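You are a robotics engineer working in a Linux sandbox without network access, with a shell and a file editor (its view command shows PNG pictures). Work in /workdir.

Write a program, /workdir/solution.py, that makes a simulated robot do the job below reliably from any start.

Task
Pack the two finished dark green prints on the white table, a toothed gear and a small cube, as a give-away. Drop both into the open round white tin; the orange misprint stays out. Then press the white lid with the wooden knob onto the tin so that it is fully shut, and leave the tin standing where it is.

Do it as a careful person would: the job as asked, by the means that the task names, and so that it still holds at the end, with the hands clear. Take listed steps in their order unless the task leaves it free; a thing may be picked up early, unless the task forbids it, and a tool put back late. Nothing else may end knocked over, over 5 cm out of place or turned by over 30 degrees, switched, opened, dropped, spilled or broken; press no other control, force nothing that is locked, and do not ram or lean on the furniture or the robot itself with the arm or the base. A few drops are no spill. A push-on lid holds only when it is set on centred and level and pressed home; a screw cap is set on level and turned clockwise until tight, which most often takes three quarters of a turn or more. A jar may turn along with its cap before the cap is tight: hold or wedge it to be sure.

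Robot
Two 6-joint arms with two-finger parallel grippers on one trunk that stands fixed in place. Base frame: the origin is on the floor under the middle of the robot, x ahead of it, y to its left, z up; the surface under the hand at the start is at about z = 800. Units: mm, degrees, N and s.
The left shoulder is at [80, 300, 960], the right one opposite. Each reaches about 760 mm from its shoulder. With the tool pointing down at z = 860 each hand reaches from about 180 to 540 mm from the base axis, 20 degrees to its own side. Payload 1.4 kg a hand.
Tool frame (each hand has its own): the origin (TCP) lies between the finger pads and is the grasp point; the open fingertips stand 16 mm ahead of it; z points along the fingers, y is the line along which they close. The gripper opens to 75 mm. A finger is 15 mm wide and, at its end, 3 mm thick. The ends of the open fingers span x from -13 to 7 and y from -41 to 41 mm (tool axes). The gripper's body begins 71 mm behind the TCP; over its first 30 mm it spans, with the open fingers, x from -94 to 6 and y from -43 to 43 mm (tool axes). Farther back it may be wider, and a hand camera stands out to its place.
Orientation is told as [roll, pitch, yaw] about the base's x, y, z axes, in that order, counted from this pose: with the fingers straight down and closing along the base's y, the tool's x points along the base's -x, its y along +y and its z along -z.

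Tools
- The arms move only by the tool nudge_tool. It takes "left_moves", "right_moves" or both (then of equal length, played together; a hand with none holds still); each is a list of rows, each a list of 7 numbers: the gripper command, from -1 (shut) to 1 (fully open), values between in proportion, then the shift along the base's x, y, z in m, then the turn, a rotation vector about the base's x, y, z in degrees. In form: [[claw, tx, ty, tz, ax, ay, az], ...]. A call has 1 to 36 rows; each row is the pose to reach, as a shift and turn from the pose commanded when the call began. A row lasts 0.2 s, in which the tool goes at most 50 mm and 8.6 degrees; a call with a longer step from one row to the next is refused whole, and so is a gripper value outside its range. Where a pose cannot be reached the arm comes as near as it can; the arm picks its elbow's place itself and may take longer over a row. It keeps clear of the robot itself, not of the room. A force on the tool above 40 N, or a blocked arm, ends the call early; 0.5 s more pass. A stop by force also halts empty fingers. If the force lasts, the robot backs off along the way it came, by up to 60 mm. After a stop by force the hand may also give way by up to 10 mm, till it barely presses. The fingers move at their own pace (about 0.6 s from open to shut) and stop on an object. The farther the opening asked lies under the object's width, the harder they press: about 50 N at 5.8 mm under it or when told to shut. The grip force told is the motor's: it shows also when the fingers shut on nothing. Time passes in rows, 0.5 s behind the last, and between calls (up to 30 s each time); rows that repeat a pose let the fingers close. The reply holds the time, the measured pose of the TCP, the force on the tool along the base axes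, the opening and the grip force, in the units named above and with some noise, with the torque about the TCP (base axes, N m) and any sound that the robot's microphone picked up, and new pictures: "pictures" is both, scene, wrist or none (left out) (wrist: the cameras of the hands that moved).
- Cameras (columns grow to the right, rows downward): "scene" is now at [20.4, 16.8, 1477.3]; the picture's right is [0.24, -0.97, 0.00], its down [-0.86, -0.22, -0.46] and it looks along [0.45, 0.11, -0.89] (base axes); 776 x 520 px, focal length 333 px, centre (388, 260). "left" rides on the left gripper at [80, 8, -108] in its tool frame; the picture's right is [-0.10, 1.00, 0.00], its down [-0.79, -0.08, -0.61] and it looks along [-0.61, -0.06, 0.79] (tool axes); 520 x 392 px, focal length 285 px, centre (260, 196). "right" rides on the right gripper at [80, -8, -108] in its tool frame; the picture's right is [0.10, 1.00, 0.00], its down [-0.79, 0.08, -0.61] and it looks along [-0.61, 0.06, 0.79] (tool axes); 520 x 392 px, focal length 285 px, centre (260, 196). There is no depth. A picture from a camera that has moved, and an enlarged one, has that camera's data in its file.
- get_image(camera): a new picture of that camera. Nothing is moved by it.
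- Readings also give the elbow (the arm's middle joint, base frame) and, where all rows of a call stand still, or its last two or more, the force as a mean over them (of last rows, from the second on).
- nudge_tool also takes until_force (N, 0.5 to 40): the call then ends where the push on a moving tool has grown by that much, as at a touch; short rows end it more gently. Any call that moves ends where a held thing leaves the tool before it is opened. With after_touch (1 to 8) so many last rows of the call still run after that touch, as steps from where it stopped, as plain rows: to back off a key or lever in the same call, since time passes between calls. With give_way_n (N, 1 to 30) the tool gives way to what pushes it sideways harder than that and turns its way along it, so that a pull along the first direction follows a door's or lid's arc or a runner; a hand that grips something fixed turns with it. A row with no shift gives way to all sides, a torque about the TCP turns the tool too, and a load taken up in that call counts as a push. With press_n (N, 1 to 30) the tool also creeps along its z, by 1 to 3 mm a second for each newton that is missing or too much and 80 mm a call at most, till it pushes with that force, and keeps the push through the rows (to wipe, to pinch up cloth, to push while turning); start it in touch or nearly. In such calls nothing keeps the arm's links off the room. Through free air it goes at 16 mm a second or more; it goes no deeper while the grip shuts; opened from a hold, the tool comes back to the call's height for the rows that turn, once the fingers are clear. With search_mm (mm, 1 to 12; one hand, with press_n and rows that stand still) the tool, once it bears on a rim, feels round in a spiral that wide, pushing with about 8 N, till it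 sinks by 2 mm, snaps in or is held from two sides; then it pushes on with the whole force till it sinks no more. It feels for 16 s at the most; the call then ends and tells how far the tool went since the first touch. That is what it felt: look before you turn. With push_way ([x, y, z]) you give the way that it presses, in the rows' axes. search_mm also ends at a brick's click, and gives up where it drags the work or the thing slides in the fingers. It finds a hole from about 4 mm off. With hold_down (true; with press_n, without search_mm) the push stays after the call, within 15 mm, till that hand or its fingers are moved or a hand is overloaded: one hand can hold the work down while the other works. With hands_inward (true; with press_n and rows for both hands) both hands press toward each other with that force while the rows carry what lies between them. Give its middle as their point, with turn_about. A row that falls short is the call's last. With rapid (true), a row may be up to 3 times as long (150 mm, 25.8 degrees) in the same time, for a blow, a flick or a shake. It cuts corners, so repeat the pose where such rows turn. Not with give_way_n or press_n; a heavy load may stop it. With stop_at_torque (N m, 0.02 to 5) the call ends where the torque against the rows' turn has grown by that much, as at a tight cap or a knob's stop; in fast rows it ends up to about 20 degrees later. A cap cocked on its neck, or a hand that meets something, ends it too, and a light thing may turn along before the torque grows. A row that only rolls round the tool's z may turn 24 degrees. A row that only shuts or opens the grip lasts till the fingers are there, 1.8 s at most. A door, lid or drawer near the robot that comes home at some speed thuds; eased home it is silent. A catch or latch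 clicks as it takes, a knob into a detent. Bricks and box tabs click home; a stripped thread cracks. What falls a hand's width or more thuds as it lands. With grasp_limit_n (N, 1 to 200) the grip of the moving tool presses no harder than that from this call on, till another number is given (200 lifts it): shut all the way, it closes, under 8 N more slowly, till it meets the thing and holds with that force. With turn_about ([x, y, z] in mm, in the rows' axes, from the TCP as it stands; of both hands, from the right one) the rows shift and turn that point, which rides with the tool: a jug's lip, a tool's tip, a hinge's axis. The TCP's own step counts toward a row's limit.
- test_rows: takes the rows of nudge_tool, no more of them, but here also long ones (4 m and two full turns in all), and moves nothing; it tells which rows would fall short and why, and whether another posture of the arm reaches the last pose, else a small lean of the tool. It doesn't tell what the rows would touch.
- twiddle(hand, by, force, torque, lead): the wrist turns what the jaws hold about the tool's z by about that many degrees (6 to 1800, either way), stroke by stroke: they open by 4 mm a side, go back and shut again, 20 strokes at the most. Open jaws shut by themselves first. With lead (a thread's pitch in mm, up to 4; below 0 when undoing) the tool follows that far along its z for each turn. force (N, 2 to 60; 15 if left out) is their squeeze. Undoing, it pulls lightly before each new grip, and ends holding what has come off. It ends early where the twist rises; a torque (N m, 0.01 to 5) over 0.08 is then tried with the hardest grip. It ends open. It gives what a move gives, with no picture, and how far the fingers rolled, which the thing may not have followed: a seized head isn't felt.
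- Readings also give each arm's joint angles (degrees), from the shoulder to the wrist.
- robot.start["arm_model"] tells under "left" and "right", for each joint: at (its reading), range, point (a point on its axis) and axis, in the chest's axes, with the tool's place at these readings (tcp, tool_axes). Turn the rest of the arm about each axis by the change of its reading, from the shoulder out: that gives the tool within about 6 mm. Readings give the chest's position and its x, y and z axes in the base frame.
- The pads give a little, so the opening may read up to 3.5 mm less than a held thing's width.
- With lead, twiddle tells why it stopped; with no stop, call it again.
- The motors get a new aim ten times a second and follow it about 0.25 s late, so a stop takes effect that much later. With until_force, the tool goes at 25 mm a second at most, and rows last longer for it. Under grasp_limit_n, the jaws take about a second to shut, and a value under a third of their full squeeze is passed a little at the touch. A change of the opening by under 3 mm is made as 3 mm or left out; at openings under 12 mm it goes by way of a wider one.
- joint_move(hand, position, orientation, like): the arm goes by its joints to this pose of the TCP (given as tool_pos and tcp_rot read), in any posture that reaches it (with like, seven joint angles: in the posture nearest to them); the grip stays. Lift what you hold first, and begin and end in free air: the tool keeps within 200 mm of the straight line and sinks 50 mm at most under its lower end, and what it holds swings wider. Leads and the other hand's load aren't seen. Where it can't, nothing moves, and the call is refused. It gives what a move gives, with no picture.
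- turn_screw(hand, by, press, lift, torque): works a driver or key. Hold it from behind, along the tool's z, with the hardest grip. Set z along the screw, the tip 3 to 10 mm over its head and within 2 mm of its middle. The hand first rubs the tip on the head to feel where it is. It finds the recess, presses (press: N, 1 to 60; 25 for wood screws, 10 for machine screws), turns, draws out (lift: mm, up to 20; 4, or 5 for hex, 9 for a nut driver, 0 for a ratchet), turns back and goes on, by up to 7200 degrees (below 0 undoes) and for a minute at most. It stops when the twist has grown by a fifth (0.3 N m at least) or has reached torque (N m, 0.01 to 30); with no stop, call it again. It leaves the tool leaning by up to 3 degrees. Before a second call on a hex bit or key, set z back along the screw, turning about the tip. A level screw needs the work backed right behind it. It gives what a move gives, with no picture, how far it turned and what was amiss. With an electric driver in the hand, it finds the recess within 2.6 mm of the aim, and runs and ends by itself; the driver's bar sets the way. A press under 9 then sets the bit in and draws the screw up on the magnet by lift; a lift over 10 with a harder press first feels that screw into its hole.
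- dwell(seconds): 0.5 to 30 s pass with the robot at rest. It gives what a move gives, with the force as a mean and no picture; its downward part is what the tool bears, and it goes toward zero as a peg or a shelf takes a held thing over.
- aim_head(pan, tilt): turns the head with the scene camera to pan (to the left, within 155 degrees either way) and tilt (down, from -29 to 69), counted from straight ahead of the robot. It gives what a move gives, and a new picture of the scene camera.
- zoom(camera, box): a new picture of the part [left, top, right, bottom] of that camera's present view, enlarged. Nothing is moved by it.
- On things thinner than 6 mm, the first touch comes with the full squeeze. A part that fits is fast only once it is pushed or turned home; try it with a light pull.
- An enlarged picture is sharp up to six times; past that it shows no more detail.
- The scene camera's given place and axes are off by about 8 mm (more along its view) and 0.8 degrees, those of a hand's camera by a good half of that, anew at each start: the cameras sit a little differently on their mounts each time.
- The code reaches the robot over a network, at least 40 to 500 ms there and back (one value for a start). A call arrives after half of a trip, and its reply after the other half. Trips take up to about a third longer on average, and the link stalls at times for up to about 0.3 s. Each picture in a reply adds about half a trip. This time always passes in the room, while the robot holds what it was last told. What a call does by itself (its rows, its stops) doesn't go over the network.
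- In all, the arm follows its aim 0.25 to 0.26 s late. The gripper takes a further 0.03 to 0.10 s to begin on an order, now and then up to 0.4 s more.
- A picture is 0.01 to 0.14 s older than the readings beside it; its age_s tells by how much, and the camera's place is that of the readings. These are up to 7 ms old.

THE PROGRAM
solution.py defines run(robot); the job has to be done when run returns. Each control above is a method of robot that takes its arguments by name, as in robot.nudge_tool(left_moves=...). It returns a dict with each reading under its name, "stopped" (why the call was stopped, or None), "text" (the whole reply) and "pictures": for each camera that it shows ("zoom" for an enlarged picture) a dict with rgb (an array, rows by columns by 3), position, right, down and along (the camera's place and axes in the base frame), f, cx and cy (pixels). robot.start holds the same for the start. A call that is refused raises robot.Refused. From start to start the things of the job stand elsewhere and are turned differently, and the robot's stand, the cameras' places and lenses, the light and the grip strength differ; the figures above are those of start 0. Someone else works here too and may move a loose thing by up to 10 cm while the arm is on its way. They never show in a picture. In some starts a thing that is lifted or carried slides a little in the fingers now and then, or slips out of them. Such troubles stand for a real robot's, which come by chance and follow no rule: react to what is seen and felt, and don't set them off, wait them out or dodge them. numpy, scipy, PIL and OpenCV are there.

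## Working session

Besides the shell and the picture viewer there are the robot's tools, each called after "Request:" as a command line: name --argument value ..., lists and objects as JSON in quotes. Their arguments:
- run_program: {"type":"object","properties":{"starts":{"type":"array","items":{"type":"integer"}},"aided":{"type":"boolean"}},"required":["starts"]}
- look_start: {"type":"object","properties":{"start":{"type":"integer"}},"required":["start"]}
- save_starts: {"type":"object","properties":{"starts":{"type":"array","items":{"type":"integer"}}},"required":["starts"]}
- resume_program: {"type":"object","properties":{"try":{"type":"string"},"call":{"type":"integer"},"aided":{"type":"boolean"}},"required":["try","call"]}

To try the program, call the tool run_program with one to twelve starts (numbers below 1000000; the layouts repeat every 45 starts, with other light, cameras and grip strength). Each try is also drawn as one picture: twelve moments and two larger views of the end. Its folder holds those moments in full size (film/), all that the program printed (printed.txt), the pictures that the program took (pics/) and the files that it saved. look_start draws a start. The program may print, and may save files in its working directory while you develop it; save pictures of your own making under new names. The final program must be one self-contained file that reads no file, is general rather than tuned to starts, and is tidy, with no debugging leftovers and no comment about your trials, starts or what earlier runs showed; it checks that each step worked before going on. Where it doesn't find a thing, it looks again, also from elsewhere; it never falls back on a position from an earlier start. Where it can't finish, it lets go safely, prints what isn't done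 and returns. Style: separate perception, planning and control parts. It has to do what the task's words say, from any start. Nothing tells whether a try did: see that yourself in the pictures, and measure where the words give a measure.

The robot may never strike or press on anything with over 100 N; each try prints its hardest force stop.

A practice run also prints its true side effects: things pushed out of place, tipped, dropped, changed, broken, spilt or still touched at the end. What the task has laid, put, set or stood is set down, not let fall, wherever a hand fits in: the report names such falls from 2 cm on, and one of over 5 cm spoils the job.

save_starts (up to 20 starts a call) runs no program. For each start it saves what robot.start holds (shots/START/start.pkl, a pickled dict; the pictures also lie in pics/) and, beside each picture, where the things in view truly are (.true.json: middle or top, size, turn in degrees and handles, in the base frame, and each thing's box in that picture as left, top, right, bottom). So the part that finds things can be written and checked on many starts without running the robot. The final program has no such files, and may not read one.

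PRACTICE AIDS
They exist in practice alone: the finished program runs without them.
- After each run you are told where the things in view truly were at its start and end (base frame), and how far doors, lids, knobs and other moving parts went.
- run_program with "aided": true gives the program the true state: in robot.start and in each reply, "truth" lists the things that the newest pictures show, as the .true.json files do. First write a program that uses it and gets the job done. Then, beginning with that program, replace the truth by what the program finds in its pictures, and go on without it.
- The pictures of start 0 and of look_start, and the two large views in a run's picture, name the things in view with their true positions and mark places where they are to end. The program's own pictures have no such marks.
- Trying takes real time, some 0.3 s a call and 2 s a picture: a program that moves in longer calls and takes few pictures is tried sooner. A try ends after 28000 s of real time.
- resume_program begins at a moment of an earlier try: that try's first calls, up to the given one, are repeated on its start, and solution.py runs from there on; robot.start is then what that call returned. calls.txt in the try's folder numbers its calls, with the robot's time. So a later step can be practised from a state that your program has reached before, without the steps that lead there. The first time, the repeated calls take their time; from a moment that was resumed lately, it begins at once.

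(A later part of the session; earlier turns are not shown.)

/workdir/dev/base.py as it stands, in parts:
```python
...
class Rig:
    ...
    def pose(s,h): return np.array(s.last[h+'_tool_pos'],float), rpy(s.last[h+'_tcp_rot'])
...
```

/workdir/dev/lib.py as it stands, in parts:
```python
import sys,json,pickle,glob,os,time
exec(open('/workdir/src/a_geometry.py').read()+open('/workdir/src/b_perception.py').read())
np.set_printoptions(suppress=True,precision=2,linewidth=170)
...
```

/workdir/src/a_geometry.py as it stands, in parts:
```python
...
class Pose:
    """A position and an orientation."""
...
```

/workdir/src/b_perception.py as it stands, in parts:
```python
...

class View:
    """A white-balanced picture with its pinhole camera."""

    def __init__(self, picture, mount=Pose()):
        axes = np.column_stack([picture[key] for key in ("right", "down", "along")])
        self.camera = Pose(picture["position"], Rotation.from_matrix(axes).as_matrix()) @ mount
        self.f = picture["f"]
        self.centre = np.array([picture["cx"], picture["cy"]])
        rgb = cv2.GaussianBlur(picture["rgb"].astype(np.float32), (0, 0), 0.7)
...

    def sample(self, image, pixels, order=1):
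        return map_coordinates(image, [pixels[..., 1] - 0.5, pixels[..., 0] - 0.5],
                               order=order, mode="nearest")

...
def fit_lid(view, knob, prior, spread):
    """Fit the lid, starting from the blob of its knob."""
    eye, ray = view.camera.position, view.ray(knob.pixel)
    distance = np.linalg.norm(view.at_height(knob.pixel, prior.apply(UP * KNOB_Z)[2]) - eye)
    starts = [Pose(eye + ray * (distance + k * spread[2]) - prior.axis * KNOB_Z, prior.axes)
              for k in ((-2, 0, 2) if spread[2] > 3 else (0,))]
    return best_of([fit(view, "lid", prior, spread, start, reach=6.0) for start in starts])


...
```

```bash
cd /workdir; df -h . | tail -1; ls runs; cat runs/006_start0/calls.txt | head -40; python3 - <<'E'
import pickle,json,glob
L=pickle.load(open('runs/006_start0/log.pkl','rb'))
for t,r in L[:60]:
    print(t,[k for k in r if k.startswith('pictures')],r.get('stopped'),r.get('time'),r.get('right_contact_force'),r.get('right_torque'))
print(L[-1][1].keys())
import collections
S=collections.defaultdict(set)
for f in glob.glob('shots/*/pics/*scene.true.json'):
    d=json.load(open(f))
    for t in (d if isinstance(d,list) else d.get('things',d)):
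        S[t['name']].add(tuple(t['size']))
for k in S: print(k,S[k])
E
cat runs/006_start0/out.txt | cut -c1-260 | tail -40
```

```text
/dev/vda        252G  1.7G   80G   3% /
004_start0
005_start0
005_start2
005_start6
006_start0
007_start1
007_start10
007_start4
1 1.2 s aim_head
2 2.5 s nudge_tool
3 5.6 s nudge_tool
4 7.2 s nudge_tool
5 7.4 s zoom
6 9.6 s nudge_tool
7 11.2 s nudge_tool
8 15.3 s nudge_tool
9 15.5 s zoom
10 17.5 s nudge_tool
11 19.4 s nudge_tool
12 20.8 s nudge_tool
13 21.8 s nudge_tool
14 23.7 s nudge_tool
15 25.4 s nudge_tool
16 27.5 s nudge_tool
17 27.6 s zoom
18 29.9 s nudge_tool
19 31.0 s nudge_tool
20 32.0 s nudge_tool
21 33.0 s nudge_tool
22 33.2 s get_image
23 33.4 s zoom
24 33.5 s zoom
25 34.6 s nudge_tool
26 35.7 s nudge_tool
27 36.7 s nudge_tool
28 37.7 s nudge_tool
29 38.8 s nudge_tool
30 39.8 s nudge_tool
31 39.9 s zoom
32 41.0 s nudge_tool
33 42.0 s nudge_tool
34 43.0 s nudge_tool
35 44.0 s nudge_tool
36 44.1 s zoom
37 45.2 s nudge_tool
38 46.3 s nudge_tool
39 47.3 s nudge_tool
40 48.3 s nudge_tool
scene ['pictures'] None 1.2 [-0.2, 0.0, 0.4] [0.0, 0.01, -0.01]
 ['pictures'] None 2.5 [1.2, 0.1, -1.7] [-0.01, -0.05, 0.01]
 ['pictures'] None 5.6 [4.4, 0.7, 0.7] [-0.07, 0.07, -0.08]
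lidside ['pictures'] None 7.2 [-0.3, -1.4, 2.7] [0.0, 0.08, 0.06]
lidside ['pictures'] None 7.2 [-0.3, -1.4, 2.7] [0.0, 0.08, 0.06]
 ['pictures'] None 9.6 [-1.8, -1.2, -0.4] [0.02, 0.02, 0.05]
 ['pictures'] None 11.2 [-1.7, -1.6, -0.8] [0.06, -0.02, 0.05]
 ['pictures'] None 15.3 [-2.1, -2.3, -1.2] [0.04, 0.0, 0.03]
fingers ['pictures'] None 15.3 [-2.1, -2.3, -1.2] [0.04, 0.0, 0.03]
 ['pictures'] None 17.5 [-2.4, -1.4, -1.4] [0.01, -0.01, 0.06]
 ['pictures'] None 19.4 [-1.9, 0.2, 0.9] [-0.01, 0.04, -0.04]
 ['pictures'] None 20.8 [0.2, 1.4, 2.0] [-0.05, 0.04, -0.06]
 ['pictures'] None 21.8 [-0.7, 1.0, 1.4] [-0.03, 0.06, -0.05]
 ['pictures'] None 23.7 [-3.1, 0.1, 3.9] [-0.11, -0.07, -0.07]
 ['pictures'] None 25.4 [0.0, -0.8, -2.9] [-0.01, 0.01, 0.02]
 ['pictures'] None 27.5 [-0.5, 0.6, -3.2] [0.01, -0.02, 0.0]
under ['pictures'] None 27.5 [-0.5, 0.6, -3.2] [0.01, -0.02, 0.0]
 ['pictures'] None 29.9 [-9.7, -7.0, -4.6] [0.05, -0.05, 0.02]
 ['pictures'] None 31.0 [2.6, 1.6, 0.9] [-0.01, 0.06, 0.06]
 ['pictures'] None 32.0 [-2.5, -1.3, -2.1] [0.04, 0.02, 0.06]
 ['pictures'] None 33.0 [4.0, 3.1, 0.5] [0.05, 0.05, 0.01]
 ['pictures'] None 33.0 [4.0, 3.1, 0.5] [0.05, 0.05, 0.01]
over ['pictures'] None 33.0 [4.0, 3.1, 0.5] [0.05, 0.05, 0.01]
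over ['pictures'] None 33.0 [4.0, 3.1, 0.5] [0.05, 0.05, 0.01]
 ['pictures'] None 34.6 [4.8, 2.9, 1.4] [0.03, 0.06, 0.04]
 ['pictures'] None 35.7 [4.4, 2.9, 0.9] [-0.01, 0.06, 0.07]
 ['pictures'] None 36.7 [3.1, 1.8, 1.1] [0.01, 0.05, 0.07]
 ['pictures'] None 37.7 [4.9, 2.7, 0.8] [0.01, 0.09, 0.03]
 ['pictures'] None 38.8 [4.7, 2.8, 0.7] [0.04, 0.08, 0.06]
 ['pictures'] None 39.8 [4.9, 2.8, 1.0] [-0.01, 0.07, 0.02]
press ['pictures'] None 39.8 [4.9, 2.8, 1.0] [-0.01, 0.07, 0.02]
 ['pictures'] None 41.0 [5.3, 2.7, 0.2] [0.01, 0.04, 0.07]
 ['pictures'] None 42.0 [6.3, 2.4, -0.2] [0.01, 0.11, 0.03]
 ['pictures'] None 43.0 [4.9, 3.6, 1.1] [0.0, 0.04, 0.0]
 ['pictures'] None 44.0 [6.0, 4.1, 1.5] [0.04, 0.02, 0.05]
press ['pictures'] None 44.0 [6.0, 4.1, 1.5] [0.04, 0.02, 0.05]
 ['pictures'] None 45.2 [5.5, 3.3, 1.6] [0.0, 0.04, 0.02]
 ['pictures'] None 46.3 [5.8, 4.2, 3.1] [0.03, 0.06, 0.03]
 ['pictures'] None 47.3 [5.7, 3.4, 2.8] [0.01, 0.05, 0.06]
 ['pictures'] None 48.3 [6.9, 3.3, 3.3] [0.01, 0.06, 0.01]
 ['pictures'] None 49.4 [6.8, 4.3, 3.9] [0.04, 0.02, 0.06]
 ['pictures'] None 50.4 [6.5, 4.8, 3.7] [-0.02, -0.04, 0.04]
 ['pictures'] None 51.4 [5.6, 3.3, 3.9] [-0.03, -0.06, 0.04]
 ['pictures'] None 52.5 [6.7, 5.1, 3.7] [-0.08, -0.03, -0.01]
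 ['pictures'] None 53.5 [6.5, 4.6, 5.3] [-0.19, -0.07, -0.02]
 ['pictures'] None 54.5 [5.4, 3.1, 5.7] [-0.08, -0.02, 0.0]
 ['pictures'] None 55.5 [5.8, 3.4, 7.0] [-0.17, 0.03, 0.01]
 ['pictures'] None 56.6 [4.8, 2.8, 6.5] [-0.1, 0.03, 0.01]
pressed ['pictures'] None 56.6 [4.8, 2.8, 6.5] [-0.1, 0.03, 0.01]
pressed ['pictures'] None 56.6 [4.8, 2.8, 6.5] [-0.1, 0.03, 0.01]
 ['pictures'] None 58.7 [1.8, 0.8, 4.7] [0.11, 0.05, 0.05]
 ['pictures'] None 60.1 [-2.7, -2.2, -0.7] [0.0, -0.04, -0.01]
end ['pictures'] None 60.1 [-2.7, -2.2, -0.7] [0.0, -0.04, -0.01]
dict_keys(['stopped', 'text', 'time', 'left_tool_pos', 'left_tcp_rot', 'left_contact_force', 'left_torque', 'left_gripper_width', 'left_gripper_force', 'left_joint angles', 'left_elbow', 'right_tool_pos', 'right_tcp_rot', 'right_contact_force', 'right_torque', 'right_gripper_width', 'right_gripper_force', 'right_joint angles', 'right_elbow', "right joints allow a turn about the tool's z of", 'chest position', 'chest axes', 'head pan, tilt', 'truth', 'pictures', '4.00 times; it has an f, cx and cy of its own'])
printed gear {(33.0, 31.0, 11.0)}
gift tin {(91.0, 91.0, 60.0)}
test block {(22.0, 22.0, 20.0)}
lid {(96.0, 96.0, 44.0)}
misprinted test block {(26.0, 24.0, 15.0)}
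    {'name': 'lid', 'centre': [476.0, -11.0, 883.0], 'size': [96.0, 96.0, 44.0], 'yaw': 91.0, 'tilt': 3, 'foot_top_z': [858.0, 908.0], 'handles': [[477.0, -11.0, 901.0]]} [476.0, -12.0, 830.0] []
3 37.7 [474.8, -12.8, 904.3] [0.7, -18.5, 25.1] F [4.9, 2.7, 0.8] w 19.6 49.9 q [34.7, 48.7, 0.0, 52.4, 60.6, 92.3, 9.1] None
    {'name': 'lid', 'centre': [476.0, -11.0, 881.0], 'size': [96.0, 96.0, 44.0], 'yaw': 91.0, 'tilt': 3, 'foot_top_z': [856.0, 906.0], 'handles': [[477.0, -11.0, 898.0]]} [476.0, -12.0, 830.0] []
4 38.8 [474.8, -12.6, 902.2] [0.7, -18.5, 25.1] F [4.7, 2.8, 0.7] w 19.6 50.1 q [34.7, 48.7, 0.0, 52.9, 60.1, 92.3, 9.1] None
    {'name': 'lid', 'centre': [476.0, -11.0, 879.0], 'size': [96.0, 96.0, 44.0], 'yaw': 91.0, 'tilt': 3, 'foot_top_z': [854.0, 904.0], 'handles': [[477.0, -11.0, 896.0]]} [476.0, -12.0, 830.0] []
5 39.8 [474.8, -12.7, 900.0] [0.7, -18.5, 25.1] F [4.9, 2.8, 1.0] w 19.6 49.7 q [34.7, 48.6, 0.0, 53.5, 59.6, 92.3, 9.1] None
    {'name': 'lid', 'centre': [476.0, -11.0, 876.0], 'size': [96.0, 96.0, 44.0], 'yaw': 91.0, 'tilt': 3, 'foot_top_z': [851.0, 902.0], 'handles': [[477.0, -11.0, 894.0]]} [476.0, -12.0, 830.0] []
6 41.0 [475.1, -12.6, 898.4] [0.7, -18.5, 25.1] F [5.3, 2.7, 0.2] w 19.6 49.8 q [34.7, 48.6, 0.0, 53.8, 59.2, 92.3, 9.1] None
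    {'name': 'lid', 'centre': [476.0, -11.0, 875.0], 'size': [96.0, 96.0, 44.0], 'yaw': 91.0, 'tilt': 3, 'foot_top_z': [850.0, 900.0], 'handles': [[477.0, -11.0, 893.0]]} [476.0, -12.0, 830.0] []
7 42.0 [475.0, -12.5, 896.2] [0.7, -18.5, 25.1] F [6.3, 2.4, -0.2] w 19.6 49.1 q [34.7, 48.6, 0.0, 54.3, 58.7, 92.3, 9.1] None
    {'name': 'lid', 'centre': [476.0, -11.0, 873.0], 'size': [96.0, 96.0, 44.0], 'yaw': 91.0, 'tilt': 3, 'foot_top_z': [848.0, 898.0], 'handles': [[477.0, -11.0, 890.0]]} [476.0, -12.0, 830.0] []
8 43.0 [474.9, -12.7, 894.5] [0.7, -18.5, 25.1] F [4.9, 3.6, 1.1] w 19.6 49.7 q [34.7, 48.6, 0.0, 54.8, 58.3, 92.4, 9.1] None
    {'name': 'lid', 'centre': [476.0, -11.0, 871.0], 'size': [96.0, 96.0, 44.0], 'yaw': 91.0, 'tilt': 3, 'foot_top_z': [846.0, 896.0], 'handles': [[477.0, -11.0, 888.0]]} [476.0, -12.0, 830.0] []
9 44.0 [474.8, -12.6, 893.2] [0.6, -18.5, 25.1] F [6.0, 4.1, 1.5] w 19.6 49.8 q [34.7, 48.6, 0.0, 55.0, 58.0, 92.4, 9.1] None
    {'name': 'lid', 'centre': [477.0, -11.0, 870.0], 'size': [96.0, 96.0, 44.0], 'yaw': 91.0, 'tilt': 3, 'foot_top_z': [845.0, 895.0], 'handles': [[477.0, -11.0, 887.0]]} [476.0, -11.0, 830.0] []
10 45.2 [474.8, -12.5, 892.8] [0.7, -18.8, 25.1] F [5.5, 3.3, 1.6] w 19.6 49.9 q [34.7, 48.2, 0.0, 56.0, 57.2, 92.4, 9.1] None
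    {'name': 'lid', 'centre': [477.0, -11.0, 870.0], 'size': [96.0, 96.0, 44.0], 'yaw': 91.0, 'tilt': 3, 'foot_top_z': [845.0, 894.0], 'handles': [[478.0, -11.0, 887.0]]} [476.0, -11.0, 830.0] []
11 46.3 [474.8, -12.4, 892.4] [0.7, -18.9, 25.1] F [5.8, 4.2, 3.1] w 19.6 49.8 q [34.7, 48.1, 0.0, 56.0, 57.1, 92.4, 9.1] None
    {'name': 'lid', 'centre': [477.0, -11.0, 869.0], 'size': [96.0, 96.0, 44.0], 'yaw': 91.0, 'tilt': 3, 'foot_top_z': [845.0, 894.0], 'handles': [[478.0, -11.0, 887.0]]} [476.0, -11.0, 830.0] []
12 47.3 [476.0, -11.7, 892.3] [0.7, -19.1, 25.1] F [5.7, 3.4, 2.8] w 19.6 49.8 q [34.7, 48.1, 0.0, 56.2, 56.7, 92.5, 9.1] None
    {'name': 'lid', 'centre': [478.0, -10.0, 869.0], 'size': [96.0, 96.0, 44.0], 'yaw': 91.0, 'tilt': 2, 'foot_top_z': [845.0, 893.0], 'handles': [[479.0, -10.0, 887.0]]} [477.0, -11.0, 830.0] []
13 48.3 [476.1, -11.6, 892.0] [0.8, -19.4, 25.1] F [6.9, 3.3, 3.3] w 19.6 49.8 q [34.7, 47.8, 0.0, 56.9, 56.0, 92.5, 9.1] None
    {'name': 'lid', 'centre': [478.0, -10.0, 869.0], 'size': [96.0, 96.0, 44.0], 'yaw': 91.0, 'tilt': 2, 'foot_top_z': [845.0, 893.0], 'handles': [[479.0, -10.0, 886.0]]} [478.0, -10.0, 830.0] []
14 49.4 [476.3, -11.5, 891.8] [0.8, -19.5, 25.1] F [6.8, 4.3, 3.9] w 19.6 49.4 q [34.7, 47.8, 0.0, 56.9, 55.9, 92.5, 9.1] None
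    {'name': 'lid', 'centre': [478.0, -10.0, 869.0], 'size': [96.0, 96.0, 44.0], 'yaw': 91.0, 'tilt': 2, 'foot_top_z': [845.0, 893.0], 'handles': [[479.0, -10.0, 886.0]]} [478.0, -10.0, 830.0] []
15 50.4 [477.9, -10.7, 891.3] [0.7, -19.9, 25.1] F [6.5, 4.8, 3.7] w 19.6 49.5 q [34.8, 47.8, 0.0, 57.1, 55.3, 92.6, 9.1] None
    {'name': 'lid', 'centre': [480.0, -9.0, 868.0], 'size': [96.0, 96.0, 44.0], 'yaw': 91.0, 'tilt': 1, 'foot_top_z': [845.0, 892.0], 'handles': [[481.0, -9.0, 886.0]]} [480.0, -9.0, 830.0] ['heard: snap']
16 51.4 [478.0, -10.7, 891.0] [0.7, -20.2, 25.0] F [5.6, 3.3, 3.9] w 19.6 50.4 q [34.8, 47.5, 0.0, 57.8, 54.7, 92.7, 9.1] None
    {'name': 'lid', 'centre': [480.0, -9.0, 868.0], 'size': [96.0, 96.0, 44.0], 'yaw': 91.0, 'tilt': 1, 'foot_top_z': [845.0, 891.0], 'handles': [[481.0, -9.0, 886.0]]} [480.0, -9.0, 830.0] []
17 52.5 [478.4, -10.7, 890.8] [0.7, -20.3, 25.0] F [6.7, 5.1, 3.7] w 19.6 49.7 q [34.7, 47.5, 0.0, 57.9, 54.5, 92.7, 9.1] None
    {'name': 'lid', 'centre': [481.0, -9.0, 868.0], 'size': [96.0, 96.0, 44.0], 'yaw': 91.0, 'tilt': 1, 'foot_top_z': [845.0, 891.0], 'handles': [[481.0, -9.0, 886.0]]} [480.0, -9.0, 830.0] []
18 53.5 [478.7, -10.8, 890.6] [0.6, -20.4, 25.0] F [6.5, 4.6, 5.3] w 19.6 50.2 q [34.7, 47.5, 0.0, 58.0, 54.4, 92.8, 9.1] None
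    {'name': 'lid', 'centre': [481.0, -9.0, 868.0], 'size': [96.0, 96.0, 44.0], 'yaw': 91.0, 'tilt': 1, 'foot_top_z': [845.0, 891.0], 'handles': [[481.0, -9.0, 885.0]]} [481.0, -9.0, 830.0] []
19 54.5 [478.8, -10.4, 890.4] [0.5, -20.6, 25.1] F [5.4, 3.1, 5.7] w 19.6 50.3 q [34.8, 47.2, 0.0, 58.5, 53.9, 93.0, 9.1] None
    {'name': 'lid', 'centre': [481.0, -9.0, 868.0], 'size': [96.0, 96.0, 44.0], 'yaw': 91.0, 'tilt': 1, 'foot_top_z': [846.0, 890.0], 'handles': [[482.0, -9.0, 885.0]]} [481.0, -9.0, 830.0] []
20 55.5 [479.5, -10.3, 890.4] [0.4, -20.9, 25.1] F [5.8, 3.4, 7.0] w 19.6 49.7 q [34.8, 47.1, 0.0, 58.8, 53.4, 93.0, 9.1] None
    {'name': 'lid', 'centre': [482.0, -9.0, 868.0], 'size': [96.0, 96.0, 44.0], 'yaw': 91.0, 'tilt': 0, 'foot_top_z': [846.0, 890.0], 'handles': [[482.0, -9.0, 885.0]]} [482.0, -9.0, 830.0] []
21 56.6 [479.6, -10.4, 890.2] [0.4, -20.9, 25.0] F [4.8, 2.8, 6.5] w 19.6 49.9 q [34.8, 47.1, 0.0, 58.9, 53.4, 93.0, 9.1] None
    {'name': 'lid', 'centre': [482.0, -9.0, 868.0], 'size': [96.0, 96.0, 44.0], 'yaw': 91.0, 'tilt': 0, 'foot_top_z': [846.0, 890.0], 'handles': [[482.0, -9.0, 885.0]]} [482.0, -8.0, 830.0] []
{'name': 'lid', 'centre': [476.0, 17.0, 868.0], 'size': [96.0, 96.0, 44.0], 'yaw': 92.0, 'tilt': 0, 'foot_top_z': [846.0, 890.0], 'handles': [[476.0, 17.0, 885.0]]}
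```

```bash
cd /workdir; python3 - <<'E'
import re
p=open('src/b_perception.py').read()
old=p[p.index('class View:'):p.index('    def sample(self')]
new='''class Camera:
    """The pinhole camera of a picture; `mount` corrects its told pose."""

    def __init__(self, picture, mount=Pose()):
        axes = np.column_stack([picture[key] for key in ("right", "down", "along")])
        self.pose = Pose(picture["position"], Rotation.from_matrix(axes).as_matrix()) @ mount
        self.f = picture["f"]
        self.centre = np.array([picture["cx"], picture["cy"]])
        self.size = np.array(picture["rgb"].shape[1::-1])

    def project(self, points):
        local = (np.asarray(points) - self.pose.position) @ self.pose.axes
        return self.centre + self.f * local[..., :2] / np.maximum(local[..., 2:], 1.0)

    def ray(self, pixel):
        direction = self.pose.axes @ [*((pixel - self.centre) / self.f), 1.0]
        return direction / np.linalg.norm(direction)

    def at_height(self, pixel, z):
        ray = self.ray(pixel)
        return self.pose.position + ray * (z - self.pose.position[2]) / min(ray[2], -1e-3)

    def scale(self, point):
        """Pixels per mm at a point."""
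        return self.f / max((point - self.pose.position) @ self.pose.axis, 1.0)

    def box(self, point, radius):
        """The part of the picture, in its own proportions, that shows a ball round a point."""
        half = self.size * np.clip(radius * self.scale(point) / self.size[1], 1 / 12, 1 / 2)
        middle = np.clip(self.project(point), half, self.size - half)
        return [round(edge) for edge in (*(middle - half), *(middle + half))]


class View(Camera):
    """A white-balanced picture, and the parts of it that are hidden."""

    def __init__(self, picture, mount=Pose()):
        super().__init__(picture, mount)
        rgb = cv2.GaussianBlur(picture["rgb"].astype(np.float32), (0, 0), 0.7)
        whiteness = rgb.min(axis=2)
        self.colour = rgb / (np.median(rgb[whiteness >= np.percentile(whiteness, 70)], axis=0) + 1)
        red, _, blue = cv2.split(self.colour)
        self.channels = {"grey": np.log(self.colour.mean(axis=2) + 0.1),
                         "wood": (red - blue) / (red + blue + 0.1)}
        self.hidden = np.zeros(whiteness.shape, np.uint8)

'''
p=p.replace(old,new).replace('view.camera','view.pose')
open('src/b_perception.py','w').write(p)
E
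grep -n "\.camera" -r dev/*.py | head; sed -n 1,60p dev/t_scene.py; cat dev/t_fing.py
```

```text
exec(open('dev/lib.py').read())
for s in range(60):
    p=pickle.load(open(f'shots/{s}/start.pkl','rb'))['pictures']['scene']
    T={t['name']:np.array(t['centre']) for t in json.load(open(f'shots/{s}/pics/000_scene.true.json'))['things']}
    t0=time.time(); v=View(p); tin=find_tin(v); lid=find_lid(v); g=green_places(v); cl=find_clutter(v)
    f=lambda x,n: 'NONE' if x is None else f'{np.round(x.pose.position[:2]-T[n][:2]).astype(int)} {x.support:.2f}'
    print(s,'tin',f(tin,'gift tin'),'lid',f(lid,'lid'),'green',len(g),[int(min([level_distance(x,T[n]) for x in g]+[999])) for n in('printed gear','test block')],'or',sum(c[2]>10 for c in cl),len(cl),end=' | ' if s%2==0 else '\n')
exec(open('dev/lib.py').read())
def make(t):
    xf,xb,t0,t1,xb1,zt=t
    return [Part(np.array([(x,side*(37.5+th),z) for z,xs,tt in ((zt,(xf,xb),t0),(-22,(xf,xb1),t1)) for x in xs for th in(0,tt)]),60,'grey',1) for side in(-1,1)]
cases=[]
for s in range(60):
    d=pickle.load(open(f'shots/{s}/start.pkl','rb'))
    for h in('left','right'):
        if s in (30,37) and h=='left': continue
        v=View(d['pictures'][h]); tp=toolpose(d,h)@Pose(UP*16)
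        cases.append([v,tp,[3.5,3.5,3.5,.5,.5,.5],tp,h])
tune(cases,make,[7,-5,2,6,-23,0],[.3,2,2,3,5,.3],rounds=5,first=12)
for h in('left','right'):
    a=np.array([Pose().step_to(c[1].inverse()@c[3]) for c in cases if c[4]==h]); print(h,a.mean(0),a.std(0),abs(a).max(0))
```

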